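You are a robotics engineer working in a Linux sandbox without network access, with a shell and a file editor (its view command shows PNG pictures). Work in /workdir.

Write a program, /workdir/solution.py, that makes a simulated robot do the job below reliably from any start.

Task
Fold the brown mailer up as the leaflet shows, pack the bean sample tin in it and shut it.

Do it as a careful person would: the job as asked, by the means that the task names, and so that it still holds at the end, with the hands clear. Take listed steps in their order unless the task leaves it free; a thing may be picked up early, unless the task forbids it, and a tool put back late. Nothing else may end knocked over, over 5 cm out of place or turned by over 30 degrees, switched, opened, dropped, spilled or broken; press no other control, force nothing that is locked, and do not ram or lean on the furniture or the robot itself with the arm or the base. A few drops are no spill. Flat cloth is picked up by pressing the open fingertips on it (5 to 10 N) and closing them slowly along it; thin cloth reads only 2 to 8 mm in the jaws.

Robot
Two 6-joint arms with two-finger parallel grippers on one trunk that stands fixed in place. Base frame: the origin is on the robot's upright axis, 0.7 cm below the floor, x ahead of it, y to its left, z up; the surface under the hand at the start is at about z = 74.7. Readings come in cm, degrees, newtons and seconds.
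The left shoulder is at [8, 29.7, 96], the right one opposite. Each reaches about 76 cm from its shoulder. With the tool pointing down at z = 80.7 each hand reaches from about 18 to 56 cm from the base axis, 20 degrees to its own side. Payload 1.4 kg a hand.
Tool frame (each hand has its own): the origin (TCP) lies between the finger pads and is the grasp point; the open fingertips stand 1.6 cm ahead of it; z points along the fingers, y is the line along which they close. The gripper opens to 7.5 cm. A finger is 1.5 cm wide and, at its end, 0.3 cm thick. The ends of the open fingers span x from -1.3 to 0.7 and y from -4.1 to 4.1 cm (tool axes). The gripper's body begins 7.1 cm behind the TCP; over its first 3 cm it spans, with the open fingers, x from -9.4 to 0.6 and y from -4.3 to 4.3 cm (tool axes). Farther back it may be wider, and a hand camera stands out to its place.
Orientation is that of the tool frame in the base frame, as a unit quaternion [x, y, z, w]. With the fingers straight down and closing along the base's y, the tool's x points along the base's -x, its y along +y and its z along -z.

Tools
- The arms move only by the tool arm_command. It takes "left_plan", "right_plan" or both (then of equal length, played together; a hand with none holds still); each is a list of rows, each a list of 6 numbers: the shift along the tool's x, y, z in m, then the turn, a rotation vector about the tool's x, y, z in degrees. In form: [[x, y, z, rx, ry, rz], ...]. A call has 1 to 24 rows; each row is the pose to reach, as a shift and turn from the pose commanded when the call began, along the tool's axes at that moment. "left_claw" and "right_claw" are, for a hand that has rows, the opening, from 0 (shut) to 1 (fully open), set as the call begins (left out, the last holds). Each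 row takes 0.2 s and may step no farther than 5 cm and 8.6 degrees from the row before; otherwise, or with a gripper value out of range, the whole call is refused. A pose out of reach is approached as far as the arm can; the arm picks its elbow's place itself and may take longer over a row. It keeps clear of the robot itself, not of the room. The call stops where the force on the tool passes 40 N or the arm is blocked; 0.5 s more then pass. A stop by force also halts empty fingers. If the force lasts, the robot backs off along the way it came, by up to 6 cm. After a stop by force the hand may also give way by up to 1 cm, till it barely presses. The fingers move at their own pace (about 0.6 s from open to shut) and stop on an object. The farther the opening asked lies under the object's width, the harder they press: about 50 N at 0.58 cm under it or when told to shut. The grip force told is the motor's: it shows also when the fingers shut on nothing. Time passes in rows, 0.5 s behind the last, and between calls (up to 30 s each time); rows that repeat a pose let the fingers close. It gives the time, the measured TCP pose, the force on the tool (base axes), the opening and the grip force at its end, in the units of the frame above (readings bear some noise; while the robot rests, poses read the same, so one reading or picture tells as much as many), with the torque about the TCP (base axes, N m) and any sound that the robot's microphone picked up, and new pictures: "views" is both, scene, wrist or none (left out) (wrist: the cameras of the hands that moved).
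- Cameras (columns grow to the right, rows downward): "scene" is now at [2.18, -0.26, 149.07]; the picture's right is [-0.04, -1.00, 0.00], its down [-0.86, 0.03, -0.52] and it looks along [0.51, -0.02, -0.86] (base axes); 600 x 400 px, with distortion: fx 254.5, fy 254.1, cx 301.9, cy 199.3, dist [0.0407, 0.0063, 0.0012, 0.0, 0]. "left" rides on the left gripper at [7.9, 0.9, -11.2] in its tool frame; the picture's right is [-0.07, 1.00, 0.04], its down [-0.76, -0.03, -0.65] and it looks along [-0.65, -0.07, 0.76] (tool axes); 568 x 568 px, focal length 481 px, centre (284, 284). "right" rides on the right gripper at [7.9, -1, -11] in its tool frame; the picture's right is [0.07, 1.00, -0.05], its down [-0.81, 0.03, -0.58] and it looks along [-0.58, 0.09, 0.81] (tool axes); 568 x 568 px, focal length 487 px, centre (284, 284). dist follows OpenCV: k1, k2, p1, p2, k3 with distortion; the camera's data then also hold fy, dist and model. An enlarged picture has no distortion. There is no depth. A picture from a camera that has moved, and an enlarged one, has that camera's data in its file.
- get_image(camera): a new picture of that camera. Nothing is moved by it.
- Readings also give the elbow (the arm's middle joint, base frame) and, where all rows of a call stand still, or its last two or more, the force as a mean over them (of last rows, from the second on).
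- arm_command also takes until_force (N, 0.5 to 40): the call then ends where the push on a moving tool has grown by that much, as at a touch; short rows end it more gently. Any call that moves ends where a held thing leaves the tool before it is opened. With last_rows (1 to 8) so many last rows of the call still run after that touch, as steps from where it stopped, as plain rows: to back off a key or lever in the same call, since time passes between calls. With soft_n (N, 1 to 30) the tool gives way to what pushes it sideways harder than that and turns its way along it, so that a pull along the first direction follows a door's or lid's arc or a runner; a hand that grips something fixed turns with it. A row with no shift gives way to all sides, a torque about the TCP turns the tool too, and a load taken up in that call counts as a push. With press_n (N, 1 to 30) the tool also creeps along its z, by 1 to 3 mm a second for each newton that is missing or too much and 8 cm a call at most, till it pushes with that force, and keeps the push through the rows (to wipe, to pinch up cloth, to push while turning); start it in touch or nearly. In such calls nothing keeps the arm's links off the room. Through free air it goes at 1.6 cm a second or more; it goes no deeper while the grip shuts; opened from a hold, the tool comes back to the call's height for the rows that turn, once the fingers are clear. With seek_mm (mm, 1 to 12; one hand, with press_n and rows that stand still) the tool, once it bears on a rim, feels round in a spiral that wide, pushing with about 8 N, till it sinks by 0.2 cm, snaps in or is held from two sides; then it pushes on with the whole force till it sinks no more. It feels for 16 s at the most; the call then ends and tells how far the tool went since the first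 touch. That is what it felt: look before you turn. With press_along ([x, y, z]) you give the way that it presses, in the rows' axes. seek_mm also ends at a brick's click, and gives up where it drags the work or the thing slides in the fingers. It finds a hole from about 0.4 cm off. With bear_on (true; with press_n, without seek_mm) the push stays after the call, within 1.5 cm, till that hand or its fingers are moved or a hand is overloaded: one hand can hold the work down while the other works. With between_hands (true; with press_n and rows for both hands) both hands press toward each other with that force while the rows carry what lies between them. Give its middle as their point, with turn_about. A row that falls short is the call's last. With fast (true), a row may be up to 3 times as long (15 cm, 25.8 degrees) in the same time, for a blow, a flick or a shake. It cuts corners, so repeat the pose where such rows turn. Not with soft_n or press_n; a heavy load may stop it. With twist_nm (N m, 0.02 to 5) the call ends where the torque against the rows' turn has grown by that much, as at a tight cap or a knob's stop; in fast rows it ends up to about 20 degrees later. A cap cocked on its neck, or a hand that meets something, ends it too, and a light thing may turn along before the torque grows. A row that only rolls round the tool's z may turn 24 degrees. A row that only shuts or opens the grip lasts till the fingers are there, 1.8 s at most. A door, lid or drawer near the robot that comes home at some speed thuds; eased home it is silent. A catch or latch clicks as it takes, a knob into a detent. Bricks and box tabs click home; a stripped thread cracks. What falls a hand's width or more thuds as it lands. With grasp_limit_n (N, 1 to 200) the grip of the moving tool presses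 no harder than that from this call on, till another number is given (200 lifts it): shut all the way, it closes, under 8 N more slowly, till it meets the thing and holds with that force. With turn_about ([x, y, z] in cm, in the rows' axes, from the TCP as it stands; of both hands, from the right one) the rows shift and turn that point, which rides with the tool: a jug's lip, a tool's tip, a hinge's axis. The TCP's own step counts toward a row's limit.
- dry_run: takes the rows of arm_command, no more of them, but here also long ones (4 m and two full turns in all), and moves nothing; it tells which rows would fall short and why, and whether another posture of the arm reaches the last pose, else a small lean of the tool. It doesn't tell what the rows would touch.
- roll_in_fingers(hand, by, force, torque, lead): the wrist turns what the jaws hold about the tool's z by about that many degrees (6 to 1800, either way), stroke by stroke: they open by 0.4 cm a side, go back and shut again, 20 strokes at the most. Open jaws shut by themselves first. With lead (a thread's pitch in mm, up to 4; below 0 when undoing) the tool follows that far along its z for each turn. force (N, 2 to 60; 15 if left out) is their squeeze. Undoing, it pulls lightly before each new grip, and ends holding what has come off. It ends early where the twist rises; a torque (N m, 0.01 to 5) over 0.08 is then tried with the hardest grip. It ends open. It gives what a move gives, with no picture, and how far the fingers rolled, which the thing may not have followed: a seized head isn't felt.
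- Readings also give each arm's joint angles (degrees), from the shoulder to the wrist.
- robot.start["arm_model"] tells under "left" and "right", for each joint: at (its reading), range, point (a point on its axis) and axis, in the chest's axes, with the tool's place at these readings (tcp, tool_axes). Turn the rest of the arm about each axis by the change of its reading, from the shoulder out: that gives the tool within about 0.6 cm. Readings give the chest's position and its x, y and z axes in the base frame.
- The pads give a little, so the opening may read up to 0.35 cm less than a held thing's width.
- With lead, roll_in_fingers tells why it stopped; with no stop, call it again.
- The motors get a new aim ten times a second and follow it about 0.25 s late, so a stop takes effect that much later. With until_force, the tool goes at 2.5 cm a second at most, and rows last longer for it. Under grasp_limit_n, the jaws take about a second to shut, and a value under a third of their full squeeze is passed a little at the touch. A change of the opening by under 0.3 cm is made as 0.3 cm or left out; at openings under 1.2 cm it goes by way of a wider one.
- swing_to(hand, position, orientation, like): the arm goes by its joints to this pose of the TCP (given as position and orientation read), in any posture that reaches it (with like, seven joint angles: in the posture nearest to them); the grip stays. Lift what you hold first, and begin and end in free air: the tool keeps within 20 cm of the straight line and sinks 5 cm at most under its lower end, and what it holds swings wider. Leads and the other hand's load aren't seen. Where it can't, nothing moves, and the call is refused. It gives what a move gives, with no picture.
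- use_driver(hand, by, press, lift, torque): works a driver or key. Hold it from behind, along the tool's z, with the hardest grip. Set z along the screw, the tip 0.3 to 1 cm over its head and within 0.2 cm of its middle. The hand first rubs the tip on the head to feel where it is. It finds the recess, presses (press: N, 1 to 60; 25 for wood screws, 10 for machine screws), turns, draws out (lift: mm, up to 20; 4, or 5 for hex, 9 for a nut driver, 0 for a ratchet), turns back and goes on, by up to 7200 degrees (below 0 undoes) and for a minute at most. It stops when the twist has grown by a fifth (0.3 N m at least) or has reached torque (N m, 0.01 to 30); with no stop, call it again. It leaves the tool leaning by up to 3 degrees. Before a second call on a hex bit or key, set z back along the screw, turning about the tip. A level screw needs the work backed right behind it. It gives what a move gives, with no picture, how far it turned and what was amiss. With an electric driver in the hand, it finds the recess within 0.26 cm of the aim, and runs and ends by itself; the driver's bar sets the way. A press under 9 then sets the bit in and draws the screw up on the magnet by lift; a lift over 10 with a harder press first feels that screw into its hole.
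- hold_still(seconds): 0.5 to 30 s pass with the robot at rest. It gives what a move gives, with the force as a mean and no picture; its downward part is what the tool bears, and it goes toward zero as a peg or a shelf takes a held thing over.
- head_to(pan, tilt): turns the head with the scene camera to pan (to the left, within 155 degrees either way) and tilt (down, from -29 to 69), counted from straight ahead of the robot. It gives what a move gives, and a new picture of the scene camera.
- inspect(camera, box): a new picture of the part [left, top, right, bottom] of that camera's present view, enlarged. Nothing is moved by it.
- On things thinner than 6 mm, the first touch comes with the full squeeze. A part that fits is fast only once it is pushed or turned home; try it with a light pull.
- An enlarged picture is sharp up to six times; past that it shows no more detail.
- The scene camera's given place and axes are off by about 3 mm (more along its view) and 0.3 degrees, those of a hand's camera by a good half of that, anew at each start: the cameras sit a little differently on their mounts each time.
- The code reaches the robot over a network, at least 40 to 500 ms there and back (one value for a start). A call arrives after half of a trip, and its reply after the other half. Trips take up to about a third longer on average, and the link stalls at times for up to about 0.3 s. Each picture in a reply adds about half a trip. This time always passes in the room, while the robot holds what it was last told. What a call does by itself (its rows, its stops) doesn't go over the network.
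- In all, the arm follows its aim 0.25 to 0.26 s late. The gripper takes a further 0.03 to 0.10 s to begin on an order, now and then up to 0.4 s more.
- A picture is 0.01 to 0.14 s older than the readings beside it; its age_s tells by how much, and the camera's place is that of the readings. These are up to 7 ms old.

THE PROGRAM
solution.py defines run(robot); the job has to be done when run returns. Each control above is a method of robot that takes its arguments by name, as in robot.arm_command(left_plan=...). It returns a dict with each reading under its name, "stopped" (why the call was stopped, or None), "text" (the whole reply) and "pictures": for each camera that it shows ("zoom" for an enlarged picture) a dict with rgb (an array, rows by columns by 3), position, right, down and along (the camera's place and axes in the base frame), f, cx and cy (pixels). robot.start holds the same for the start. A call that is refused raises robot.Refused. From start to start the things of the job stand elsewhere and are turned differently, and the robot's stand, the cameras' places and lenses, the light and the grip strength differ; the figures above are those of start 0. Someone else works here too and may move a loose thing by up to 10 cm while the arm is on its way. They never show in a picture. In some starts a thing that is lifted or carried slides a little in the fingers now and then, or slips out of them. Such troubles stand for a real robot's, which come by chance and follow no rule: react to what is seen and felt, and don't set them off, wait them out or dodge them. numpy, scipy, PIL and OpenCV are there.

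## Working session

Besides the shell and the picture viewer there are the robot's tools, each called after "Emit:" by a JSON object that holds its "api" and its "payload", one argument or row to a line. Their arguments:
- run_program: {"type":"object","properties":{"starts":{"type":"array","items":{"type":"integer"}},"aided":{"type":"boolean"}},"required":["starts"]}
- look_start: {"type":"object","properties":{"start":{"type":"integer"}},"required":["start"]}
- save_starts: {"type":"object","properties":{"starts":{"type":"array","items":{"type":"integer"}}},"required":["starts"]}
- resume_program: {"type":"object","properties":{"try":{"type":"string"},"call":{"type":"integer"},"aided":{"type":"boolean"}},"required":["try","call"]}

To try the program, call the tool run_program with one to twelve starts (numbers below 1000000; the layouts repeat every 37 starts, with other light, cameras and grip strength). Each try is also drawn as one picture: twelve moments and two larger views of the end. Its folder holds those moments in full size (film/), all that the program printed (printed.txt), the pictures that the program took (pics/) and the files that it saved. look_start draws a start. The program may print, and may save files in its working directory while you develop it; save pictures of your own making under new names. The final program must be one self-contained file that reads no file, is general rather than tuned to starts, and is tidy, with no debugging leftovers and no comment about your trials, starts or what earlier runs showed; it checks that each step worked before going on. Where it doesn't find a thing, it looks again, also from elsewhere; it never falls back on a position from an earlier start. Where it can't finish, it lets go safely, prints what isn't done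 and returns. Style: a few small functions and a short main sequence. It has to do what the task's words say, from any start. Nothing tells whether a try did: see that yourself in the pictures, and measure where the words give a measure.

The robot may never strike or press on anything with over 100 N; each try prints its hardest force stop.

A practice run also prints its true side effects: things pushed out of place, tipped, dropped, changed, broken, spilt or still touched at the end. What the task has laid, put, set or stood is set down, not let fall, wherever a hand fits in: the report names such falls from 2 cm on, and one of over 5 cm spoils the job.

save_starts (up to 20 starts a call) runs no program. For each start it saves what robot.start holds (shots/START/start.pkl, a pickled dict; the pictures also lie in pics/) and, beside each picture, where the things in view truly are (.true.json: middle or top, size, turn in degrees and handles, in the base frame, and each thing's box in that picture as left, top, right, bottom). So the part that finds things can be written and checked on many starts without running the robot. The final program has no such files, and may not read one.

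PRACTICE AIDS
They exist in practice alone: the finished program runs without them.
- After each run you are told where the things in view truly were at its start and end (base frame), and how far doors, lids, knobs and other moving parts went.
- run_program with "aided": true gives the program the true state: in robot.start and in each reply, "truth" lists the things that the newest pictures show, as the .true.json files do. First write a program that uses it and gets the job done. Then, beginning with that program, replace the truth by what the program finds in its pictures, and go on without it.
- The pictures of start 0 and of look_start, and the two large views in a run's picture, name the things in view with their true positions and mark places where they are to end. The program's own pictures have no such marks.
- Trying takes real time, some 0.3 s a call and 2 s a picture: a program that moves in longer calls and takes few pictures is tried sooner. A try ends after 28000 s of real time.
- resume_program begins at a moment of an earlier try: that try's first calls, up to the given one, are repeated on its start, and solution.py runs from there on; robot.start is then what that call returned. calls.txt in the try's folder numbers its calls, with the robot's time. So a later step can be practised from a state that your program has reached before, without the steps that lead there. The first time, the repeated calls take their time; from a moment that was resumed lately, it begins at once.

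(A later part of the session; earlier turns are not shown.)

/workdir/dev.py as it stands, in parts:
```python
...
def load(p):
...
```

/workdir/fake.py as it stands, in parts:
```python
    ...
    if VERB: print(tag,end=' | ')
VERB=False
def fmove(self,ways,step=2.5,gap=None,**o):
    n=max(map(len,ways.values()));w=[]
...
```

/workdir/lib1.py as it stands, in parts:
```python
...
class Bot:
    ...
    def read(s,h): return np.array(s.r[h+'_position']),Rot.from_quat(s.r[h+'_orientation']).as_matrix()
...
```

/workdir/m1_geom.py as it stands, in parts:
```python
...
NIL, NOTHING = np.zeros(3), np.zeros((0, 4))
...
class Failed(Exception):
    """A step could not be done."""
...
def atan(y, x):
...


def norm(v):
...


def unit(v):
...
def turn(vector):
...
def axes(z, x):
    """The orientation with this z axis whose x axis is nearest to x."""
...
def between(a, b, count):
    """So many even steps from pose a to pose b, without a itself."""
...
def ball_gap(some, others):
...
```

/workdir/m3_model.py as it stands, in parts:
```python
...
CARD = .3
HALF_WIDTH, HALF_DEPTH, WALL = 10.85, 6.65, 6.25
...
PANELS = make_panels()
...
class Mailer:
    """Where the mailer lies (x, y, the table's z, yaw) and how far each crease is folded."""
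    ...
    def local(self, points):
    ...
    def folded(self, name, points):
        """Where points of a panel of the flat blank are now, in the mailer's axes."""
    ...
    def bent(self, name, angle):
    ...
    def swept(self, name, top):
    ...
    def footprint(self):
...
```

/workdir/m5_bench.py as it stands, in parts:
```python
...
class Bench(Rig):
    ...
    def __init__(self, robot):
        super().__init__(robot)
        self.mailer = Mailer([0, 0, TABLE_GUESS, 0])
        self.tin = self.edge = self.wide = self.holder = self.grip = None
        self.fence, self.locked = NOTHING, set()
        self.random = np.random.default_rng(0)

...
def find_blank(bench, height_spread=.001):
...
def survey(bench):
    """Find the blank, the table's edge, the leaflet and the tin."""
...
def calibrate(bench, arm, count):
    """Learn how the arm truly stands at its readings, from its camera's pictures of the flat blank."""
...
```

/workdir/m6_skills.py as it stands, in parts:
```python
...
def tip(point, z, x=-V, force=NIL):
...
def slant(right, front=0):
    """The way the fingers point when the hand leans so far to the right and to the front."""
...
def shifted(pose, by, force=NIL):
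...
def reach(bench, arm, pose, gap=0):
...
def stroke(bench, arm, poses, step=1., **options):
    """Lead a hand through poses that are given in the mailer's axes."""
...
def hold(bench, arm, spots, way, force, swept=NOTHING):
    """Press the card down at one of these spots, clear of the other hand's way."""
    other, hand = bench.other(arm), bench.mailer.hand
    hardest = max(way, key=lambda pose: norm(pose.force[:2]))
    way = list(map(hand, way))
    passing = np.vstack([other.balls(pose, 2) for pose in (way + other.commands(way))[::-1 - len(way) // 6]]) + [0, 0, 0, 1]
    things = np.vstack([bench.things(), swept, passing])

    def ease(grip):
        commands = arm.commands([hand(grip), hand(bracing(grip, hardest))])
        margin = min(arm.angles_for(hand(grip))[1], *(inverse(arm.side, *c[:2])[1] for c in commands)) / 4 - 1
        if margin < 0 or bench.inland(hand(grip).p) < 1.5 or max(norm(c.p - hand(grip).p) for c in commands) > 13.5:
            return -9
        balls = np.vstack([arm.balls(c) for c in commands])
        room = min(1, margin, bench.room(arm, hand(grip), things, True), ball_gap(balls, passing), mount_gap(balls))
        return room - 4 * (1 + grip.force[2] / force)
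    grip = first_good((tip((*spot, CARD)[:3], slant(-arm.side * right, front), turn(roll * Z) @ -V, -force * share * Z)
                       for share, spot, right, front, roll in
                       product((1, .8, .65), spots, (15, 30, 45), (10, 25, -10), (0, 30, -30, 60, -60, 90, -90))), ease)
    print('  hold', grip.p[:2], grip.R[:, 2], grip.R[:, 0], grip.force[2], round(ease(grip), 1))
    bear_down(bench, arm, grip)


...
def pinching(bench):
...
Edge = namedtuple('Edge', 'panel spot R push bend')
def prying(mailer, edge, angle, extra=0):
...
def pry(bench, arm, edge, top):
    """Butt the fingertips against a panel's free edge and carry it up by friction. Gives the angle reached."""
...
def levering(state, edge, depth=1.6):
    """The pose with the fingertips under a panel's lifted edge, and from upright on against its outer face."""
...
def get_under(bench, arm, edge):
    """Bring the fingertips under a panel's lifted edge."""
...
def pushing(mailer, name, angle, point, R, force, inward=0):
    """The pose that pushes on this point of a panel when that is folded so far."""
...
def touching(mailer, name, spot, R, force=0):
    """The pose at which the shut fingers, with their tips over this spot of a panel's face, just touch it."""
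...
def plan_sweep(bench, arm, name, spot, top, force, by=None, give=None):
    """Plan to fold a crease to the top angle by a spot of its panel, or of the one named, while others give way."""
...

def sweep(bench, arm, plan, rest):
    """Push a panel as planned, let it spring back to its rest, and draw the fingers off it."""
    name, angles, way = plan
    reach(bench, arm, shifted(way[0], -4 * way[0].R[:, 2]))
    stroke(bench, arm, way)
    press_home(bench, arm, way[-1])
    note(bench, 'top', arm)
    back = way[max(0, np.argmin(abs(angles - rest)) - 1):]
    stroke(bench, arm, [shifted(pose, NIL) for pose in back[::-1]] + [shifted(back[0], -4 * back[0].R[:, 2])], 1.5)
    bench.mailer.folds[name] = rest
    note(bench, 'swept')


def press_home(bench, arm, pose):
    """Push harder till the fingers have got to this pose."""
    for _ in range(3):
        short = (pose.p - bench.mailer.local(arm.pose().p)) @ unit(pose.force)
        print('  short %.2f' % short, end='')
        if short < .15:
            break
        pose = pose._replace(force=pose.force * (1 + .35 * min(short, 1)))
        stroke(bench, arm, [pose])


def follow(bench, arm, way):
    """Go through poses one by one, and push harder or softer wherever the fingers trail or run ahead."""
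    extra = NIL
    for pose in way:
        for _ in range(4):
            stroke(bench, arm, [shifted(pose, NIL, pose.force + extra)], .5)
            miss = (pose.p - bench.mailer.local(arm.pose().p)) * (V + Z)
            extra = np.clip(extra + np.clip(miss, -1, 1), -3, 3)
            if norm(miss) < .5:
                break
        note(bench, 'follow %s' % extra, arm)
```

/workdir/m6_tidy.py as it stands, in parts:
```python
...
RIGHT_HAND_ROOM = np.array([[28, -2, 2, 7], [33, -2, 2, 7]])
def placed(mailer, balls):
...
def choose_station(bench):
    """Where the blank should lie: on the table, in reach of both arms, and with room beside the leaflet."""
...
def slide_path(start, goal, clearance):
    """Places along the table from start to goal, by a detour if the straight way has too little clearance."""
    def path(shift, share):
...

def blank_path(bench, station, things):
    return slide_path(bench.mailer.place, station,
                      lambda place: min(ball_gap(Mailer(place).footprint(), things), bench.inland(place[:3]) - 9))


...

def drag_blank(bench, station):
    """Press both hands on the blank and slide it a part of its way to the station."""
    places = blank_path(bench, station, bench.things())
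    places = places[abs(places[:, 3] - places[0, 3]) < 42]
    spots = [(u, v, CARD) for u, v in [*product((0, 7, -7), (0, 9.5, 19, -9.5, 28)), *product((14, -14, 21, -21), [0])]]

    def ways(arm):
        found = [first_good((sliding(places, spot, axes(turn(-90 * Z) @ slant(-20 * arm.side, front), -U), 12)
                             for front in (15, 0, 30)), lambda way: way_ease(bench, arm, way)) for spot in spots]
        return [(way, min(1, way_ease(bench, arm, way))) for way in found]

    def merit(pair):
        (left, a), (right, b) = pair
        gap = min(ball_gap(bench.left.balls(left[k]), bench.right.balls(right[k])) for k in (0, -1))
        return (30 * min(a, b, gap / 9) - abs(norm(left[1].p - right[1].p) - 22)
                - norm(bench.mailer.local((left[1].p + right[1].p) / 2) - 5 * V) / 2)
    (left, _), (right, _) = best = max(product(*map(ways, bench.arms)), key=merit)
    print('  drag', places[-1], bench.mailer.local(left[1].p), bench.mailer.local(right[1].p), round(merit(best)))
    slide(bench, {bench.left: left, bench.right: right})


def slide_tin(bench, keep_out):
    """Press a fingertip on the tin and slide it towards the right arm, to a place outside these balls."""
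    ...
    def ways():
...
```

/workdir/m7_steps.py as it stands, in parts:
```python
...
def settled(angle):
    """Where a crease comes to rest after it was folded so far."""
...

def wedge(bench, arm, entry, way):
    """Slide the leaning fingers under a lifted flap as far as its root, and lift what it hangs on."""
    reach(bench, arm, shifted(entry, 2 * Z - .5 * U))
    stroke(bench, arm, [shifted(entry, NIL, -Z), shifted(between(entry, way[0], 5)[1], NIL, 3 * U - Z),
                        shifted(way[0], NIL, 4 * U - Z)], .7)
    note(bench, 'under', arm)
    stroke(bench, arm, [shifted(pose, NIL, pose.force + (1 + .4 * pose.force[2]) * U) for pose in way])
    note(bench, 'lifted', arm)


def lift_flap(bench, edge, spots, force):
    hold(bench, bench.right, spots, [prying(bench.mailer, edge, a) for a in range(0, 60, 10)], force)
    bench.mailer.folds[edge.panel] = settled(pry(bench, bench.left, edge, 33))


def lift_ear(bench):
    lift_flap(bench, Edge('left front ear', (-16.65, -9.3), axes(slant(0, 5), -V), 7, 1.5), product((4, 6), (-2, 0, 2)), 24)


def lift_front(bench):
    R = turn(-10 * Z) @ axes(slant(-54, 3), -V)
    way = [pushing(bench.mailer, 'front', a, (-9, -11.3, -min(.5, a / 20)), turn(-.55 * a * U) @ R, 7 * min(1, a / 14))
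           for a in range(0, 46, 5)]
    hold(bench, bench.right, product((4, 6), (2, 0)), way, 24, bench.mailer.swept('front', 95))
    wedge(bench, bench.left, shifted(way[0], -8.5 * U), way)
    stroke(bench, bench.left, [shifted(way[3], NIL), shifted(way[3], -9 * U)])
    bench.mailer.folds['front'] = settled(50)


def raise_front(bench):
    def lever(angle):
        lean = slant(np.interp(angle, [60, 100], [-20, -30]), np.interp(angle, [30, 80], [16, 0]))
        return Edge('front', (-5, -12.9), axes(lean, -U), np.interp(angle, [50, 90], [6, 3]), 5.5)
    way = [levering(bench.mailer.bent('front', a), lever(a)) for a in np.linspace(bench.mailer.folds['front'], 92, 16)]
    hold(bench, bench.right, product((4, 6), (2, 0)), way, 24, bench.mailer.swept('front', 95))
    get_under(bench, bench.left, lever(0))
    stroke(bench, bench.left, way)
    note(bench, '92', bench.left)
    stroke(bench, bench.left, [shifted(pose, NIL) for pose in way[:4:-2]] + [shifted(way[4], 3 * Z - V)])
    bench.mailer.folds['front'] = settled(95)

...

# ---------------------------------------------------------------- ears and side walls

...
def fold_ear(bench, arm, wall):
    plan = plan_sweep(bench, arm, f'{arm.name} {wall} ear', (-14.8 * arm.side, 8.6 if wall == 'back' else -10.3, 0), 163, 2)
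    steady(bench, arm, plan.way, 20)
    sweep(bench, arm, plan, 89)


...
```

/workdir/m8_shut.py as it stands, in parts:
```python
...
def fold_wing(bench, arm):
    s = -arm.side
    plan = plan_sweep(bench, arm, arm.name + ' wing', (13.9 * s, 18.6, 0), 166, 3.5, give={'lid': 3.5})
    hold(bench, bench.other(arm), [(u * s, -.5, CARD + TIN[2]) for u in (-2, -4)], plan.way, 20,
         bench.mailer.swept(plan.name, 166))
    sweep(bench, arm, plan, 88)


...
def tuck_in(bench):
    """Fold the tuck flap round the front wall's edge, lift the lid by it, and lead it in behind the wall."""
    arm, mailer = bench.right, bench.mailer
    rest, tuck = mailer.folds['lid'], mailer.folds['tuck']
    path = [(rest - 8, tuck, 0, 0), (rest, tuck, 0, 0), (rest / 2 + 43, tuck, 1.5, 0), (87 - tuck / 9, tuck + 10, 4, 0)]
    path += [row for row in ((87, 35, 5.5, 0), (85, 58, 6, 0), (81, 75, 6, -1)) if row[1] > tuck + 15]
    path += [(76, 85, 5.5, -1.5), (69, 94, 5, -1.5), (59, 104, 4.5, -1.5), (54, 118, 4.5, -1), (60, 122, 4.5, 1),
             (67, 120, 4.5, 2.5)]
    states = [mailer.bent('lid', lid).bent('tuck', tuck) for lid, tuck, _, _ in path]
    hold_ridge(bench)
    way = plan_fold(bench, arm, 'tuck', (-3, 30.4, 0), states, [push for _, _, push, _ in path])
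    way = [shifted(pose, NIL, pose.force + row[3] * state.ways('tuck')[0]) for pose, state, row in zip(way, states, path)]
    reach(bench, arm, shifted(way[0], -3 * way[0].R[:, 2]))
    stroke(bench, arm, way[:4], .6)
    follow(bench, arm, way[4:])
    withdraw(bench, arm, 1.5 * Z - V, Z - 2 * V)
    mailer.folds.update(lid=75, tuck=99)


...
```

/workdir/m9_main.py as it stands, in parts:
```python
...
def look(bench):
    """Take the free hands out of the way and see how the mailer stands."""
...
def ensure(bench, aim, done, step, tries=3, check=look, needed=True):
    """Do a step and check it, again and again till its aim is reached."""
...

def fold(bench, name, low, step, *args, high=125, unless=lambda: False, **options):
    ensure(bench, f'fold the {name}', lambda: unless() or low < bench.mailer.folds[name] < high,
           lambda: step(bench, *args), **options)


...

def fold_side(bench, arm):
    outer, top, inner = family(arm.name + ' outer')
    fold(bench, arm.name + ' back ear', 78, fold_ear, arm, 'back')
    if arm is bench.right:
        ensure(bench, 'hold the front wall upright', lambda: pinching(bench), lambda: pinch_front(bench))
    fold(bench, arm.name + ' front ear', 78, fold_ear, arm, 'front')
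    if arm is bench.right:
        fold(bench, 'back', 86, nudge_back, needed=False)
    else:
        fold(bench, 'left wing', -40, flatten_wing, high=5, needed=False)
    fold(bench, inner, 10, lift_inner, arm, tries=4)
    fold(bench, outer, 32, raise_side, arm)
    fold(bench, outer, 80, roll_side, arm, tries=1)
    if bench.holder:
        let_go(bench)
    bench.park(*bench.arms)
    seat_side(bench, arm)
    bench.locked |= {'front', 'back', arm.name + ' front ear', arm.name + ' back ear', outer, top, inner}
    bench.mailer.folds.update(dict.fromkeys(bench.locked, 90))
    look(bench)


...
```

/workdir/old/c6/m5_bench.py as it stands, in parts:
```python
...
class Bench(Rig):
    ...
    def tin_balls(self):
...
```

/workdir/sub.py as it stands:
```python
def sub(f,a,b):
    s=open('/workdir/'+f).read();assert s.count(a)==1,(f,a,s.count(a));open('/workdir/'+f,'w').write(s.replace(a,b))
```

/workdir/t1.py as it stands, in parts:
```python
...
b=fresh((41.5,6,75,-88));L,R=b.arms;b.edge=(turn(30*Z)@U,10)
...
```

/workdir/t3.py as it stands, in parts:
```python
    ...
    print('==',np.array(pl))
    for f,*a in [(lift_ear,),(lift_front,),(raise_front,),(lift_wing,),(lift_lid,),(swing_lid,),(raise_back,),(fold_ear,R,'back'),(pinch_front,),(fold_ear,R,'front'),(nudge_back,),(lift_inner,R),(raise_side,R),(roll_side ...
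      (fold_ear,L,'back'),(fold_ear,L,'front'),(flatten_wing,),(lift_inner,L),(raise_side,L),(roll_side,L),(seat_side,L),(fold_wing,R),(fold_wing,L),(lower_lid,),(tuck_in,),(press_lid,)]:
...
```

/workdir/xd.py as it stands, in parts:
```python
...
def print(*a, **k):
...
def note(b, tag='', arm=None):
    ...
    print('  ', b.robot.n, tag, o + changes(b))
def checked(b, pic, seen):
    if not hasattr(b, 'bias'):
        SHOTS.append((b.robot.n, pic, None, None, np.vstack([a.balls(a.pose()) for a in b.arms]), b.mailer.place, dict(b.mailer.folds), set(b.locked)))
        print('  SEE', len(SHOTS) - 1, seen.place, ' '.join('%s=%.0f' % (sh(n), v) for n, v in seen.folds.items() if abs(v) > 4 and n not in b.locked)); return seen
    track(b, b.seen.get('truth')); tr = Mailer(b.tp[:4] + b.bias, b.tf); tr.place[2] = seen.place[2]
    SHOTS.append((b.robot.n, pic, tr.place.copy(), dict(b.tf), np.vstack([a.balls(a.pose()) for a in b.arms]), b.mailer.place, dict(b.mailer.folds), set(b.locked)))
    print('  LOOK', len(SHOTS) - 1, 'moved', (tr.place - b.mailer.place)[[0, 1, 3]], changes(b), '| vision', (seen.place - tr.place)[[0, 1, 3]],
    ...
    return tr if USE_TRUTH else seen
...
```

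```bash
cd /workdir && cat > ft <<'E'
#!/bin/sh
# ft run start [from-pattern]
sed -n "/${3:-bias}/,\$p" /workdir/runs/$1_start$2/full.txt | grep -v '^EXC\|^END' | sed 's/out of reach, approached as far as the arm can//; s/  */ /g' | cut -c1-${W:-170}
E
chmod +x ft; for s in 2 5 13 1; do echo "=== $s"; grep -c 'drag' runs/068_start$s/full.txt; ./ft 068 $s; done
```

```text
=== 2
1
bias [ 0. -0. 0.2 -0.3]
## 159 fold the left front ear 251s
 hold [ 4. -2.] [-0.3 0.2 -1. ] [ 0.4 -0.9 -0.3] -24.0 1.0
-3 5 8 13 18 24 28 33 38 173 pried LfrontE=17 
 LOOK 0 moved [ 0. -0. 0.] | vision [0. 0. 0.] 
## 178 fold the front 303s
 hold [4. 0.] [-0.3 0.2 -1. ] [ 0.4 -0.9 -0.3] -19.200000000000003 0.2
 184 under l tip [-10.2 -12.6 0.5] err [-1.2 -1.3 0.5] m39 MOVED [ 1. -3.4 -0.1 7.1] tilt 0 LfrontE=25 
 185 lifted l tip [-7.9 -8.5 4.7] err [1.1 1.9 1.7] m19 MOVED [ 1. -3.4 -0.1 7.1] tilt 0 LfrontE=71 
 LOOK 1 moved [ 1. -3.4 7.1] LfrontE=34 | vision [-0.2 -0.2 0.4] front 9/0 Router 6/0 Rtop -6/0 Rinner -6/-0 RbackE 8/0 Rwing 5/0 Louter 9/0 Linner -15/-0 LbackE 12/0 Lwi
## 192 fold the front 355s
 hold [6. 0.] [-0.5 -0.2 -0.9] [ 0.7 -0.6 -0.3] -24.0 1.0
 >> left hand : row 22 (row 22: the arm would meet the robot's body; short by 0.5 cm and
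Trying to fold the front: the left hand was stopped on its way
 LOOK 2 moved [0. 0. 0.] | vision [0. 0. 0.] 
## 203 fold the front 387s
 hold [6. 0.] [-0.5 -0.2 -0.9] [ 0.7 -0.6 -0.3] -24.0 1.0
 >> left hand : row 22 (row 22: the arm would meet the robot's body; short by 0.7 cm and
Trying to fold the front: the left hand was stopped on its way
 LOOK 3 moved [0. 0. 0.] | vision [-0. 0. 0.] 
=== 5
3
bias [-0.2 0.5 -0.1 0.1]
## 203 fold the left front ear 347s
 hold [ 4. -2.] [-0.3 0.2 -1. ] [-0. -1. -0.2] -24.0 1.0
-2 3 7 11 16 21 26 33 217 pried LfrontE=13 
 LOOK 0 moved [ 0. -0.1 0.1] | vision [ 0. 0.1 -0.1] Rinner -5/-0 RbackE 6/0
## 223 fold the front 404s
 hold [4. 2.] [-0.3 -0.2 -1. ] [ 0. -1. 0.2] -24.0 1.0
 >> stopped in row 17 (left hand): the force on the tool passed its limit at 40 N (the readings are from after the stop); the commande
Trying to fold the front: the left hand was stopped
 LOOK 1 moved [ 0.8 -2.2 7.9] | vision [ 0.1 -0. 0.1] Lwing 5/0
## 237 fold the front 449s
 hold [4. 2.] [-0.3 -0.2 -1. ] [ 0. -1. 0.2] -24.0 1.0
 >> stopped in row 13 (left hand): the force on the tool passed its limit at 42 N (the readings are from after the stop); the commande
Trying to fold the front: the left hand was stopped
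 LOOK 2 moved [-0.1 -1.8 3.3] | vision [0.1 0. 0.2] 
## 252 fold the front 493s
 hold [4. 2.] [-0.3 0.2 -1. ] [-0. -1. -0.2] -24.0 1.0
 >> left hand : row 3 (row 3: the arm would meet the robot's body; short by 1.0 cm and 1
Trying to fold the front: the left hand was stopped on its way
 >> left hand : row 4 (row 4: the arm would meet the robot's body; short by 1.1 cm and 1
 LOOK 3 moved [0. 0. 0.] | vision [0. 0. 0.] 
=== 13
3
bias [-0. -0.3 -0.3 0.5]
## 191 fold the left front ear 333s
 hold [ 4. -2.] [-0.3 0.2 -1. ] [-0. -1. -0.2] -24.0 1.0
-1 3 6 9 11 14 17 20 24 26 29 33 36 210 pried LfrontE=15 
 LOOK 0 moved [-0. 0. 0.7] | vision [ 0. -0. -0.7] 
## 216 fold the front 403s
 hold [4. 2.] [-0.3 -0.2 -1. ] [ 0. -1. 0.2] -24.0 1.0
 221 under l tip [-10.8 -12.9 0.2] err [-1.8 -1.6 0.2] m34 MOVED [ 1.1 -2.5 0. 9.2] tilt 0 LfrontE=20 
 222 lifted l tip [-7.6 -7.7 5.2] err [1.4 2.7 2.2] m29 MOVED [ 1.3 -2.9 0. 10.4] tilt 0 LfrontE=76 
 LOOK 1 moved [ 1.3 -2.9 10.4] LfrontE=38 | vision [-0.1 -0. -0.4] front 6/0 Router 8/0 Rinner -13/-0 RbackE 10/0 Linner -5/-0 LbackE 7/0 Lwing 6/0
## 228 fold the front 452s
 hold [4. 2.] [-0.3 -0.2 -1. ] [ 0. -1. 0.2] -24.0 1.0
 >> left hand : row 21 (row 21: the arm would meet the robot's body; short by 1.2 cm and
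Trying to fold the front: the left hand was stopped on its way
 LOOK 2 moved [0. 0. 0.] | vision [ 0. 0. -0.2] LbackE 8/0 Lwing 7/0
## 239 fold the front 483s
 hold [4. 2.] [-0.3 -0.2 -1. ] [ 0. -1. 0.2] -24.0 1.0
 >> left hand : row 23 (row 23: the arm would meet the robot's body; short by 1.8 cm and
Trying to fold the front: the left hand was stopped on its way
 LOOK 3 moved [0. 0. 0.] | vision [ 0. 0. -0.2] LbackE 8/0 Lwing 6/0
=== 1
3
bias [ 0.3 0.3 -0.1 0.2]
## 195 fold the left front ear 319s
 hold [ 4. -2.] [-0.3 0.2 -1. ] [ 0.4 -0.9 -0.3] -24.0 1.0
-2 3 6 10 14 19 22 24 26 31 34 211 pried LfrontE=14 
 LOOK 0 moved [-0. -0.1 0.2] | vision [ 0. 0.1 -0.2] RbackE 5/0
## 216 fold the front 376s
 hold [6. 0.] [-0.3 -0.2 -1. ] [ 0. -1. 0.2] -24.0 1.0
 222 under l tip [-10.4 -12.8 0.5] err [-1.4 -1.5 0.5] m36 MOVED [ 0.9 -3.1 0. 8.6] tilt 0 LfrontE=24 
 223 lifted l tip [-8. -8.5 4.8] err [1. 1.9 1.8] m23 MOVED [ 0.9 -3.1 0. 8.6] tilt 0 LfrontE=72 
 LOOK 1 moved [ 0.9 -3.1 8.6] LfrontE=36 | vision [-0.2 -0.1 0.4] front 8/0 RbackE 6/0 Louter 10/0 Ltop -6/-0 Linner -11/-0 LbackE 10/0 Lwing 7/0
## 230 fold the front 427s
 hold [4. 0.] [-0.5 -0.2 -0.9] [ 0.5 -0.9 -0.1] -24.0 1.0
 235 under l tip [-10.4 -11.5 0.1] err [-1.4 -0.2 0.1] m33 front=4 LfrontE=60 
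 236 lifted l tip [-10. -11.1 2.5] err [-1. -0.7 -0.5] m31 MOVED [ 0. -0.4 0.1 1.6] tilt 1 front=32 LfrontE=64 
 LOOK 2 moved [ 0. -0.4 1.6] front=12 LfrontE=36 | vision [ 0. -0. 0.1] Linner -5/1 LbackE 5/0
## 243 fold the front 475s
 hold [4. 0.] [-0.5 -0.2 -0.9] [ 0.5 -0.9 -0.1] -24.0 1.0
 248 under l tip [-10.3 -11.4 0.1] err [-1.3 -0.1 0.1] m34 LfrontE=63 
 249 lifted l tip [-10. -10.8 2.4] err [-1. -0.4 -0.5] m30 MOVED [ 0. -0.4 0.2 1. ] tilt 1 front=38 Louter=-4 LfrontE=66 
 LOOK 3 moved [ 0. -0.4 1. ] front=16 Louter=-0 LfrontE=36 | vision [-0. 0.1 -0. ] RbackE 6/1
## 256 fold the front 518s
 hold [4. 2.] [-0.7 -0.2 -0.7] [ 0.6 -0.7 -0.4] -19.200000000000003 0.2
 262 under l tip [ -5. -12.9 0.2] err [-0.5 -0.5 -0.2] m29 
 263 92 l tip [-5. -5.2 5. ] err [-0.8 1.7 0. ] m47 MOVED [ 1.1 -0.2 0. -5.1] tilt 0 front=93 
 LOOK 4 moved [ 1.1 -0.2 -5.1] front=46 | vision [-0.2 -0.2 0.6] Rinner -8/-0 RbackE 6/1 Louter 14/-0 Ltop -11/1 Linner -8/1 LbackE 16/0 Lwing 10/0
## 270 fold the left wing 571s
 hold [ 6. 11.] [-0.3 0.2 -1. ] [-0.8 -0.5 0.1] -16.0 0.2
15 109 278 pried MOVED [ 0.9 0.9 0. -6.1] tilt 0 Lwing=54 
 LOOK 5 moved [ 0.9 0.9 -6.1] | vision [0.1 0.1 0.1] 
## 284 fold the back 616s
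 hold [ 2. -1.] [-0.3 0.2 -1. ] [ 1. 0. -0.3] -21.0 0.4
 290 under l tip [-9.5 17.9 0.2] err [-1.5 0.2 0.2] m24 MOVED [ 0.2 -0.1 0. -1.8] tilt 0 
 291 lifted l tip [-9.4 6.7 10.2] err [-1.4 0.3 -1. ] m36 MOVED [ 0.4 -0.3 0. -2.8] tilt 0 back=96 lid=5 
 LOOK 6 moved [ 0.4 -0.3 -2.8] back=40 lid=1 | vision [-0. -0.2 -0.2] back 45/40 lid -5/1 RbackE -5/1 Rwing -18/1
## 298 fold the back 671s
 hold [16. 0.] [-0.5 -0.2 -0.9] [-0.3 -0.9 0.4] -26.0 -0.0
 304 135 l tip [-8.3 -3.3 10. ] err [-0.3 -0.5 -0.5] m46 lid=6 
 LOOK 7 moved [-0.1 0. 0. ] back=62 lid=1 | vision [ 0.1 -0. -0. ] Rwing -4/1
## 311 fold the back 715s
 plan back [2.8 1.6 1.3 0.9 0.5 0.3 0.2 0.1 0.1] [(30, 15, 40), (15, 15, 20), (15, 0, 20)]
 hold [16. 0.] [-0.5 -0.2 -0.9] [-0.3 -0.9 0.4] -26.0 -0.0
 short 2.63 short -2.12 319 top l tip [-12.5 0.2 1.2] err [-4.5 -1.8 -1.5] m34 MOVED [-2.9 -0.7 0.1 9.6] tilt 1 back=95 lid=-18 Louter=-3 LbackE=46 Lwing=74 
 320 swept MOVED [-1.8 -1. 2.8 6.1] tilt 10 back=73 lid=-5 Rtop=9 LbackE=21 Lwing=64 
 LOOK 8 moved [-2.7 -4.4 3.6] front=42 back=61 Rtop=1 Louter=0 Lwing=56 | vision [ 0.1 0.1 -0.1] 
## 326 fold the back 767s
 plan back [2.1 1.3 0.9 0.6 0.4 0.3 0.3 0.2 0.2] [(45, 0, 60), (30, 0, 40), (30, 0, 40)]
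 hold [16. 0.] [-0.3 0.2 -1. ] [-0. -1. -0.2] -26.0 -9
 >> heard: thud
 short -3.92 333 top l tip [-9.8 -1.7 0.2] err [-1.8 -3.7 -2.6] m54 MOVED [ -9.6 2. -68.3 52.2] tilt 59 back=53 
 334 swept MOVED [ -9.6 2. -68.3 52.2] tilt 59 
 LOOK 9 moved [-9.6 2. 52.2] | vision [ -7.5 -20. -6.2] back 90/53 Router 80/-1 RbackE -8/-1 LbackE -15/20
## 340 fold the back 802s
 plan back [1.4 1. 0.6 0.5 0.4 0.3 0.2 0.1 0. 0. ] [(0, -15, 0), (0, -15, 0), (0, -15, 0)]
 hold [16. 0.] [-0.5 0.4 -0.8] [-0.6 -0.8 -0.1] -26.0 1.0
 short -0.86 345 top l tip [-9. 1.2 2. ] err [-1. -0.7 -0.6] m43 MOVED [ 0. 0. -68.3 0. ] tilt 59 
 346 swept MOVED [ 0. 0. -68.3 0. ] tilt 59 
 LOOK 10 moved [0. 0. 0.] | vision [-24.3 -5.7 -5.5] back 89/53 Router 95/-1 RbackE -23/-1 LbackE -15/20
```

```bash
cd /workdir && cat > /tmp/q.py <<'E'
import pickle,numpy as np,sys
np.set_printoptions(precision=1,suppress=True,linewidth=200)
L=pickle.load(open('runs/068_start1/log.pkl','rb'))
k0=[k for k,l in enumerate(L) if l[4][2]<-23][0]
for k,l in list(enumerate(L))[k0+28:]:
    if abs(l[4]).max()>1 and k<k0+175: print(k,'LR'[l[0]<0],'want',l[4],'read',-np.array(l[5]),'err',l[7])
E
python3 /tmp/q.py | sed 's/  */ /g'
```

```text
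175 R want [ 0. 0. -24.] read [ 1.6 -0.7 -27.4] err [-0.3 -0.1 -0.4]
178 L want [ 0.1 -4. -1. ] read [ 1.7 -18.1 -3. ] err [-1.5 1.4 0.5]
179 R want [ -0. 2.2 -24. ] read [ -0.8 4.9 -25.7] err [ 1.6 -2.7 -0.4]
180 L want [ 5. -2.9 4.9] read [ 5.2 0.1 -2.8] err [ 1.9 -1. 1.8]
181 R want [ -2.8 1.6 -24. ] read [ -0.2 5.6 -24.5] err [ 1.6 -2.6 -0.4]
183 R want [ 0. 0. -24.] read [ -3. 0.8 -24.5] err [ 1.5 -2.8 -0.5]
191 R want [ 0. 0. -24.] read [ 1. -0. -27.4] err [-0.3 -0.2 -0.4]
193 L want [ 0.7 -3.9 -1. ] read [ 0.4 -18.2 -3.4] err [-0.4 1.4 0.1]
194 R want [ -0.4 2.2 -24. ] read [ -2.8 0.9 -23.5] err [-0.2 -0.2 -0.3]
195 L want [ 5.4 -2.1 4.9] read [12.9 -2.8 1.3] err [-0.9 0.9 -0.5]
196 R want [ -3. 1.2 -24. ] read [ -6.1 -1.7 -23.3] err [-0.2 -0.5 -0.3]
198 R want [ 0. 0. -24.] read [ 0.2 -0.5 -23.5] err [-0.1 -0.6 -0.3]
206 R want [ 0. 0. -24.] read [ 4.5 0.9 -27.4] err [-0.1 0.1 -0.3]
208 L want [ 0.8 -3.9 -1. ] read [ 0.2 -16.2 -3.2] err [-0.3 1.2 0.1]
209 R want [ -0.4 2.2 -24. ] read [ -0.8 1. -23.7] err [-0.1 0.1 -0.3]
210 L want [ 5.4 -1.9 4.9] read [12.5 -1. 1.5] err [-0.6 0.9 -0.5]
211 R want [ -3. 1.1 -24. ] read [ -2. 0.7 -25.5] err [-0. -0.1 -0.2]
213 R want [ 0. 0. -24.] read [ -3.7 -2.1 -23.1] err [-0. -0.3 -0.3]
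221 R want [ 0. 0. -19.2] read [ -3.8 -2.1 -23. ] err [ 0.1 0.1 -0.2]
224 L want [2.9 0.6 0. ] read [10.2 -2. -5.5] err [-0.6 0.4 -0.2]
225 R want [ -1.6 -0.4 -19.2] read [ -3.7 -3.5 -17.5] err [ 0.2 0.3 -0. ]
226 L want [ 5.3 1.2 -3.2] read [ 9.6 -1.9 -4.5] err [1.5 1.1 0. ]
227 R want [ -2.9 -0.6 -19.2] read [ 0.7 0.3 -20.4] err [ 0.8 -0.3 -0. ]
229 R want [ 0. 0. -19.2] read [ -0.5 0.9 -19.2] err [ 0.8 -0.3 -0. ]
237 R want [ 0. 0. -16.] read [ -4.2 -2.3 -19.1] err [-0.4 -0.3 -0.5]
240 L want [ 1.3 -9.9 0. ] read [ 1.2 -9.1 1.6] err [ 1.9 -0.6 1.4]
241 R want [ -0.7 5.5 -16. ] read [ -4. 4.3 -14.5] err [-0.2 -0.2 -0.3]
242 L want [ 1.4 -10.8 0.8] read [ 1. -2.3 1.4] err [ 2.5 -6.7 3.8]
243 R want [ -0.8 5.9 -16. ] read [ -4.7 5. -16.4] err [-0.1 -0.3 -0.3]
245 R want [ 0. 0. -16.] read [ -4.6 -2.3 -15.7] err [-0.1 -0.5 -0.4]
253 R want [ 0. 0. -21.] read [ 0.1 -0.5 -24.7] err [-0.5 -0.2 -0.3]
256 L want [ 0.1 -4. -1. ] read [10.5 -6.3 -6. ] err [0.2 1.5 0.2]
257 R want [ -0. 2.2 -21. ] read [ 0.9 0.5 -24.1] err [-0.3 -0.1 -0.2]
258 L want [-2.9 -0.5 -1.3] read [-6.5 -4.9 1.7] err [ 0.2 1.4 -1. ]
259 R want [ 1.6 0.3 -21. ] read [ 2.3 -0.9 -19.7] err [-0.2 -0.3 -0.2]
261 R want [ 0. 0. -21.] read [ -0.9 -0.8 -19.7] err [-0.2 -0.3 -0.2]
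269 R want [ 0. 0. -26.] read [ 0.9 -1.1 -30.7] err [-0.2 -0.1 -0.3]
272 L want [-1.5 0. -1.9] read [-5.6 -0.3 0.9] err [-0.5 0.3 -0.5]
273 R want [ 0.8 -0. -26. ] read [ -1.5 -1.5 -25.6] err [ 0. 0.1 -0.1]
275 R want [ 0. 0. -26.] read [ 2.6 -0.2 -26.1] err [ 0. 0. -0.1]
283 R want [ 0. 0. -26.] read [ -0.5 -0.4 -30. ] err [-0.3 -0. -0.2]
286 L want [-6.4 0.2 -4.8] read [-12. -8.2 -7.5] err [4.8 1.8 4. ]
287 R want [ 3.5 -0.1 -26. ] read [ 2. -0.2 -26.1] err [-0.2 -0.2 -0. ]
288 L want [-3.5 0.1 -7.2] read [ -8.8 -10.8 -7.7] err [3.7 4.2 1.2]
289 R want [ 1.9 -0.1 -26. ] read [ 1.2 -0.7 -26.1] err [-0.1 -0.3 -0.1]
290 L want [-4.7 0.1 -9.7] read [-2.2 -7.7 -6.5] err [-1.7 4.5 -1.5]
291 R want [ 2.6 -0.1 -26. ] read [ 3.4 1.9 -27.4] err [-0.2 -0.6 -0.1]
293 R want [ 0. 0. -26.] read [ 1.7 -0.2 -25.5] err [-0.1 -0.7 -0. ]
301 R want [ 0. 0. -26.] read [ 0.6 -0.6 -2.5] err [-7.5 -5.7 -5.7]
304 L want [-4.3 -0.2 -6.7] read [-7.4 -0.5 2.1] err [-4.1 1.6 -1.9]
305 R want [ 2.4 0.1 -26. ] read [-1.2 -1.3 1.7] err [-5.1 -5.5 -5.9]
306 L want [-3.5 -0.1 -7.2] read [-5.6 -0.1 2.4] err [-3.8 1.6 -2.6]
307 R want [ 1.9 0.1 -26. ] read [-0.9 -0.2 0.2] err [-5.2 -5.6 -5.9]
309 R want [ 0. 0. -26.] read [-1.5 -0.8 0.7] err [-6.8 -5.9 -5.7]
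317 R want [ 0. 0. -26.] read [ -0.9 -1.2 -27.9] err [-0.2 -0.2 -0.6]
```

View /workdir/runs/068_start1/film.png

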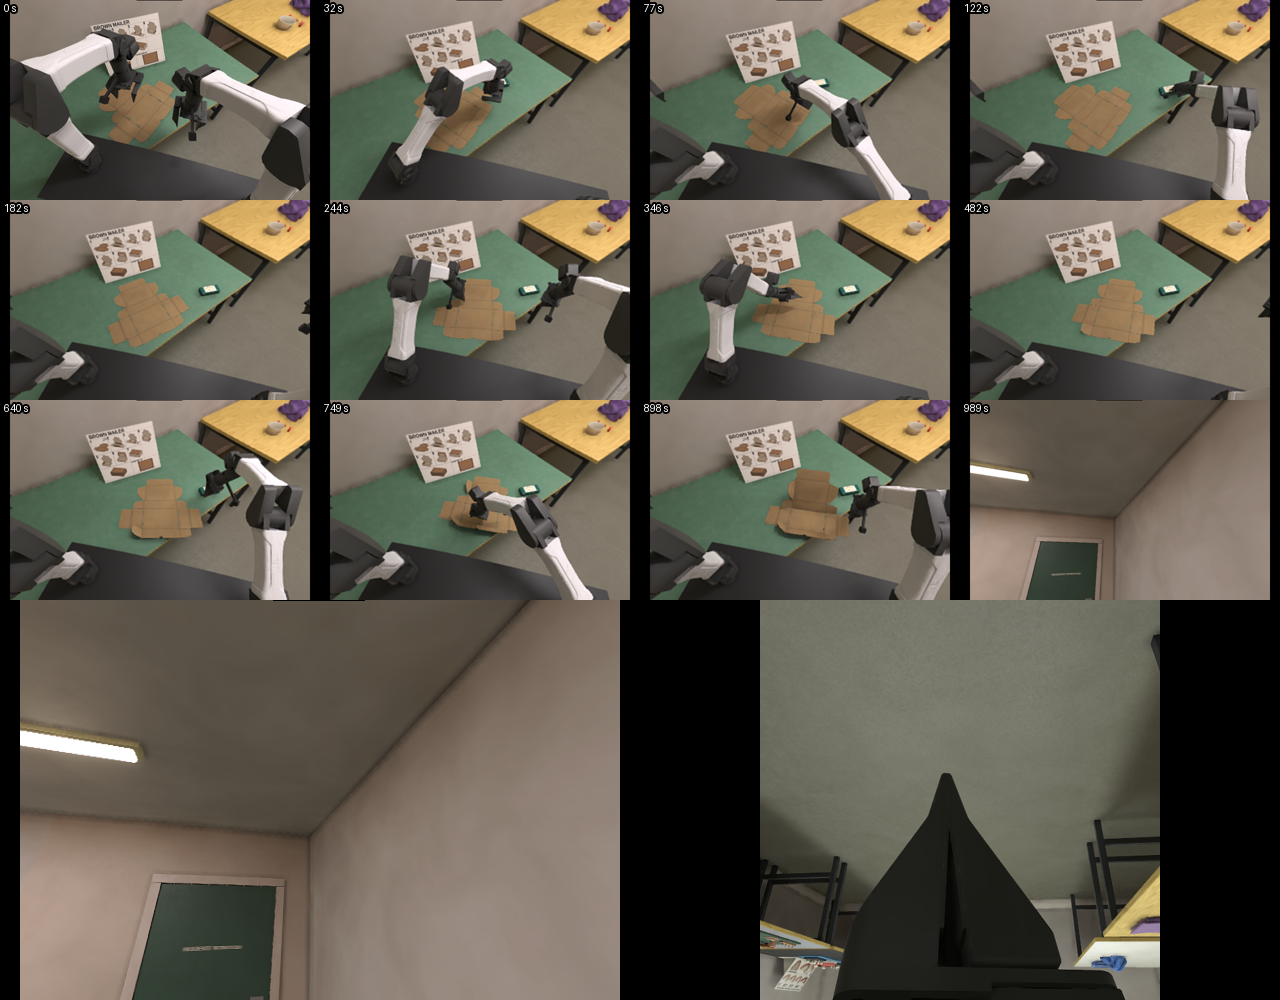

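```bash
cd /workdir && python3 - <<'E'
from sub import sub
import re
def cut(f,start,end,new):
    s=open(f).read();a=s.index(start);b=s.index(end,a) if end else len(s);open(f,'w').write(s[:a]+new+s[b:])
open('sub.py','a').write('''def cut(f,start,end,new):
    f='/workdir/'+f;s=open(f).read();a=s.index(start);b=s.index(end,a) if end else len(s);open(f,'w').write(s[:a]+new+s[b:])
''')
cut('m6_skills.py','def sweep(bench',None,'''def sweep(bench, arm, plan, rest):
    """Push a panel as planned, let it spring back to its rest, and draw the fingers off it."""
    name, angles, way = plan
    reach(bench, arm, shifted(way[0], -4 * way[0].R[:, 2]))
    follow(bench, arm, way)
    press_home(bench, arm, way[-1])
    back = way[max(0, np.argmin(abs(angles - rest)) - 1):]
    stroke(bench, arm, eased(back[:0:-1]) + [shifted(back[0], -off * back[0].R[:, 2]) for off in (0, 4)], 1.5)
    bench.mailer.folds[name] = rest


def eased(way):
    return [pose._replace(force=pose.force / 2) for pose in way]


def press_home(bench, arm, pose):
    """Push harder till the fingers have got to this pose."""
    force = arm.goal.force @ turn(bench.mailer.place[3] * Z)
    for _ in range(3):
        short = (pose.p - bench.mailer.local(arm.pose().p)) @ unit(pose.force)
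        print('  short %.2f' % short, end='')
        if short < .15:
            break
        force = force + min(short + .2, 1) * unit(pose.force)
        stroke(bench, arm, [pose._replace(force=force)])
    note(bench, 'top', arm)


def follow(bench, arm, way, watched=U + V + Z):
    """Go through poses one by one, and push harder or softer wherever the fingers trail or run ahead."""
    extra = NIL
    for pose in way:
        for _ in range(4):
            stroke(bench, arm, [shifted(pose, NIL, pose.force + extra)], .6)
            miss = (pose.p - bench.mailer.local(arm.pose().p)) * watched
            extra = np.clip(extra + .8 * np.clip(miss, -1, 1), -3, 3)
            if norm(miss) < .6:
                break
        trace(bench, arm, extra)
        if norm(miss) > 2.5:
            raise Failed(f'the {arm.name} hand strayed from its way')
''')
sub('m6_skills.py','''product((1, .8, .65), spots, (15, 30, 45), (10, 25, -10), (0, 30, -30, 60, -60, 90, -90))), ease)
    print('  hold', grip.p[:2], grip.R[:, 2], grip.R[:, 0], grip.force[2], round(ease(grip), 1))
''','''product((1, .8, .65), spots, (15, 30, 45), (10, 25, -10, 40), (0, 30, -30, 60, -60, 90, -90))), ease)
    print('  hold', grip.p[:2], grip.R[:, 2], grip.R[:, 0], round(grip.force[2]), round(ease(grip), 1))
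    if ease(grip) < -4:
        raise Failed(f'the {arm.name} hand finds no hold')
''')
cut('m7_steps.py','def wedge(','# ---------------------------------------------------------------- ears','''def wedge(bench, arm, entry, way):
    """Slide the leaning fingers under a lifted flap as far as its root, and lift what it hangs on."""
    reach(bench, arm, shifted(entry, 2 * Z - .5 * U))
    stroke(bench, arm, [shifted(entry, NIL, -Z), shifted(between(entry, way[0], 5)[1], NIL, 3 * U - Z),
                        shifted(way[0], NIL, 4 * U - Z)], .7)
    note(bench, 'under', arm)
    follow(bench, arm, [shifted(pose, NIL, pose.force + (1 + .5 * pose.force[2]) * U) for pose in way[1:]], V + Z)
    note(bench, 'lifted', arm)


def lift_flap(bench, edge, spots, force, top):
    hold(bench, bench.right, spots, [prying(bench.mailer, edge, a) for a in range(0, 70, 10)], force)
    bench.mailer.folds[edge.panel] = settled(pry(bench, bench.left, edge, top))


def lift_ear(bench):
    edge = Edge('left front ear', (-16.65, -9.3), axes(slant(0, 5), -V), 7, 1.5)
    lift_flap(bench, edge, product((4, 6), (-2, 0, 2)), 24, 55)


def lift_front(bench):
    R = turn(-10 * Z) @ axes(slant(-54, 3), -V)
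    way = [pushing(bench.mailer, 'front', a, (-9.6, -11.3, -min(.5, a / 20)), turn(-.5 * a * U) @ R, 7 * min(1, a / 14))
           for a in range(0, 57, 8)]
    hold(bench, bench.right, product((4, 6), (0, 2)), way, 24, bench.mailer.swept('front', 70))
    wedge(bench, bench.left, shifted(way[0], -7.5 * U), way)
    stroke(bench, bench.left, eased(way[:2:-1]) + [shifted(way[2], NIL), shifted(way[2], -8 * U)])
    bench.mailer.folds['front'] = settled(50)


def raise_front(bench):
    def lever(angle):
        lean = slant(np.interp(angle, [60, 100], [-20, -30]), np.interp(angle, [30, 80], [16, 0]))
        return Edge('front', (-5, -12.9), axes(lean, -U), np.interp(angle, [50, 90], [6, 3]), 5)
    way = [levering(bench.mailer.bent('front', a), lever(a)) for a in np.linspace(bench.mailer.folds['front'], 88, 9)]
    hold(bench, bench.right, product((4, 6), (0, 2)), way, 24, bench.mailer.swept('front', 95))
    get_under(bench, bench.left, lever(0))
    follow(bench, bench.left, way[1:])
    note(bench, 'top', bench.left)
    stroke(bench, bench.left, eased(way[:3:-1]) + [shifted(way[3], NIL), shifted(way[2], 3 * Z - V)])
    bench.mailer.folds['front'] = settled(90)


def lift_wing(bench):
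    lift_flap(bench, Edge('left wing', (-15.05, 20), axes(slant(0, 28), -V), 10, 3.3), [(6, 18), (12, 19)], 20, 33)


def lid_push(mailer, angle, radius, moment=33):
    """The pose that reaches behind the lid from the left, and folds the back wall so far by it."""
    load = np.clip((angle - mailer.folds['back']) / 15, 0, 1) * moment / radius
    state = mailer.bent('back', angle).bent('lid', mailer.folds['lid'] + load * (radius - WALL) / 2.6)
    R = axes(slant(np.interp(angle, [90, 160], [-55, -30]), np.interp(angle, [30, 90, 160], [24, 18, 5])), -V)
    spot = np.interp(angle, [25, 60], [-9.2, -8]), HALF_DEPTH + radius, 0
    pose = touching(state, 'lid', spot, R, load)[0]
    return shifted(pose, max(0, -pose.p[2]) * Z, pose.force - np.interp(angle, [70, 100], [0, .5]) * load * state.ways('lid')[0])


def lift_lid(bench):
    way = [lid_push(bench.mailer, a, 11) for a in (0, 5, *range(10, 91, 10))]
    way = [shifted(pose, NIL, pose.force + pose.force[2].clip(0) * U) for pose in way]
    hold(bench, bench.right, product((2, 4), (0, 1, -1)), way, 21, bench.mailer.swept('back', 98))
    wedge(bench, bench.left, tip(way[0].p - 6.3 * U, slant(-32, 32)), way)
    stroke(bench, bench.left, eased(way[:5:-1]) + [shifted(way[4], NIL), tip(way[4].p - 7 * U, slant(-32, 32))], 2)
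    bench.mailer.folds['back'] = settled(90)


def raise_back(bench):
    mailer, top = bench.mailer, overfold(bench, 'back', 157)
    way = [lid_push(mailer, a, np.interp(a, [115, 150], [14, 10]), np.interp(a, [145, 157], [33, 45]))
           for a in np.arange(top, mailer.folds['back'] - 20, -8)[::-1]]
    hold(bench, bench.right, [(16, 0), (18, 0), (20, 0)], way, 26, mailer.swept('back', 175))
    reach(bench, bench.left, shifted(way[0], -3 * U))
    follow(bench, bench.left, way)
    press_home(bench, bench.left, way[-1])
    back = [lid_push(mailer.bent('back', 88), a, np.interp(a, [115, 150], [12, 10])) for a in np.linspace(top, 66, 10)]
    stroke(bench, bench.left, eased(back) + [shifted(back[-1], -6 * U)], 1.5)
    mailer.folds.update({'back': 88, 'left back ear': -10, 'right back ear': -10})


''')
sub('m7_steps.py','''def wedge(''','''def overfold(bench, name, usual):
    """How far to fold a crease so that it rests square: as usual, or by as much more as it fell short before."""
    bench.tops[name] = min(176, bench.tops[name] + (89 - bench.mailer.folds[name]) / .6 * (bench.mailer.folds[name] > 65)
                           if name in bench.tops else usual)
    return bench.tops[name]


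def wedge(''')
sub('m5_bench.py',"self.fence, self.locked = NOTHING, set()","self.fence, self.locked, self.tops = NOTHING, set(), {}")
sub('m5_bench.py',"self.tin = self.edge =","self.tin = self.station = self.edge =")
sub('m7_steps.py',"""    plan = plan_sweep(bench, arm, f'{arm.name} {wall} ear', (-14.8 * arm.side, 8.6 if wall == 'back' else -10.3, 0), 163, 2)""",
"""    name, spot = f'{arm.name} {wall} ear', (-14.8 * arm.side, 8.6 if wall == 'back' else -10.3, 0)
    plan = plan_sweep(bench, arm, name, spot, overfold(bench, name, 163), 2)""")
sub('m8_shut.py',"(13.9 * s, 18.6, 0), 166, 3.5,","(13.9 * s, 18.6, 0), overfold(bench, arm.name + ' wing', 166), 3.5,")
sub('m8_shut.py',"follow(bench, arm, way[4:])","follow(bench, arm, way[4:], V + Z)")
cut('m6_tidy.py','def drag_blank','    def ways(arm)','''def drag_mailer(bench):
    """Press both hands on level parts of the mailer and slide it a part of its way to the station."""
    places = blank_path(bench, np.vstack([bench.fence, tin_balls(bench.tin)]))
    places = places[abs(places[:, 3] - places[0, 3]) < 42]
    spots = [bench.mailer.folded(name, PANELS[name].corners.mean(0) + CARD / 2 * Z) for name in PANELS
             if name.split()[-1] not in ('ear', 'wing', 'top')]
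    spots = [spot for spot in spots if spot[2] < .7] + [(u, v, CARD) for u in (7, -7) for v in (0, 9.5)[:1 + int(bench.mailer.folds['back'] < 8)]]
    spots += [(-10.5 * arm.side, -1, WALL + CARD) for arm in bench.arms if arm.name + ' top' in bench.locked]

''')
sub('m6_tidy.py',"""def blank_path(bench, station, things):
    return slide_path(bench.mailer.place, station,""","""def blank_path(bench, things):
    return slide_path(bench.mailer.place, bench.station,""")
cut('m9_main.py','def fold(bench','def fold_side','''def astray(bench):
    return max(abs(bench.mailer.place - bench.station) / [.8, 1.2, 9, 2.2])


def fold(bench, name, low, step, *args, high=125, unless=lambda: False, **options):
    def attempt():
        if astray(bench) > 2 and not pinching(bench):
            drag_mailer(bench)
            look(bench)
        step(bench, *args)
    ensure(bench, f'fold the {name}', lambda: unless() or low < bench.mailer.folds[name] < high, attempt, **options)


def make_room(bench):
    survey(bench)
    for arm in bench.arms:
        calibrate(bench, arm, 5)
    bench.station = choose_station(bench)
    there = Mailer(bench.station)
    keep_out = np.vstack([*(Mailer(place).footprint()[::2] for place in blank_path(bench, bench.fence)[2:]),
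                          there.footprint() + [0, 0, 0, 1.5], placed(there, RIGHT_HAND_ROOM)])
    print('station', bench.station, 'blank', bench.mailer.place, 'tin', bench.tin, 'edge %.0f %.0f' % (atan(*bench.edge[0][1::-1, 0]), bench.edge[1][0]))
    ensure(bench, 'slide the tin aside', lambda: ball_gap(tin_balls(bench.tin), keep_out) > -.5,
           lambda: slide_tin(bench, keep_out), 4, find_tin)
    ensure(bench, 'turn the blank to face the robot', lambda: astray(bench) < 1, lambda: drag_mailer(bench), 6, find_blank, False)
    find_blank(bench, 1.5)
    for arm in bench.arms:
        arm.views = []
        calibrate(bench, arm, 11)


def raise_walls(bench):
    def past(name, angle):
        return lambda: bench.mailer.folds[name] > angle
    fold(bench, 'left front ear', 22, lift_ear, unless=past('front', 14), tries=4)
    fold(bench, 'front', 14, lift_front)
    fold(bench, 'front', 38, raise_front)
    fold(bench, 'left wing', 22, lift_wing, unless=past('back', 22), tries=4)
    fold(bench, 'back', 22, lift_lid)
    fold(bench, 'back', 82, raise_back)


''')
sub('xd.py','def checked(','''def trace(b, arm, extra): note(b, '~ x%s' % extra, arm)
def checked(''')
E
cat > ft <<'E'
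#!/bin/sh
# ft run start [from-pattern] [to-pattern]; T=1 shows traces, VI=1 vision
sed -n "/${3:-bias}/,/${4:-^END}/p" /workdir/runs/$1_start$2/full.txt | grep -v '^EXC\|^END' | if [ -n "$T" ]; then cat; else grep -v '~ x'; fi | if [ -n "$VI" ]; then cat; else sed 's/| vision.*//'; fi | sed 's/out of reach, approached as far as the arm can//; s/  */ /g; s/\[ /[/g; s/\. / /g; s/\.\]/]/g; s/ \]/]/g; s/-0 /0 /g; s/ tilt 0//; s/fold the //; s/\([^0-9]\)0\./\1./g' | cut -c1-${W:-170}
E
python3 - <<'E'
import sys;sys.path.insert(0,'/workdir')
from sub import sub
sub('xd.py',"def trace(b, arm, extra): note(b, '~ x%s' % extra, arm)","""def trace(b, arm, extra):
    if not hasattr(b, 'bias'): return
    keep = dict(b.shown); note(b, '~ x%s' % extra, arm); b.shown = keep""")
sub('fake.py','VERB=False','VERB=False\ndef trace(*a): pass')
for f in ('t1.py','t3.py'): sub(f,'(swing_lid,),','')
E
(python3 t3.py 1 3 > /tmp/o1 2>&1 &  python3 t3.py 2 3 > /tmp/o2 2>&1; wait); cat /tmp/o1 /tmp/o2
```

```text
== [ 41.   15.   73.5 -86.4]
== [ 42.   15.   73.5 -93.3]
== [ 42.1   0.   74.2 -92.4]
== [ 40.2  -5.   74.7 -93.3]
== [ 42.4   0.   74.7 -90.9]
== [ 42.6   0.   73.6 -89.5]
```

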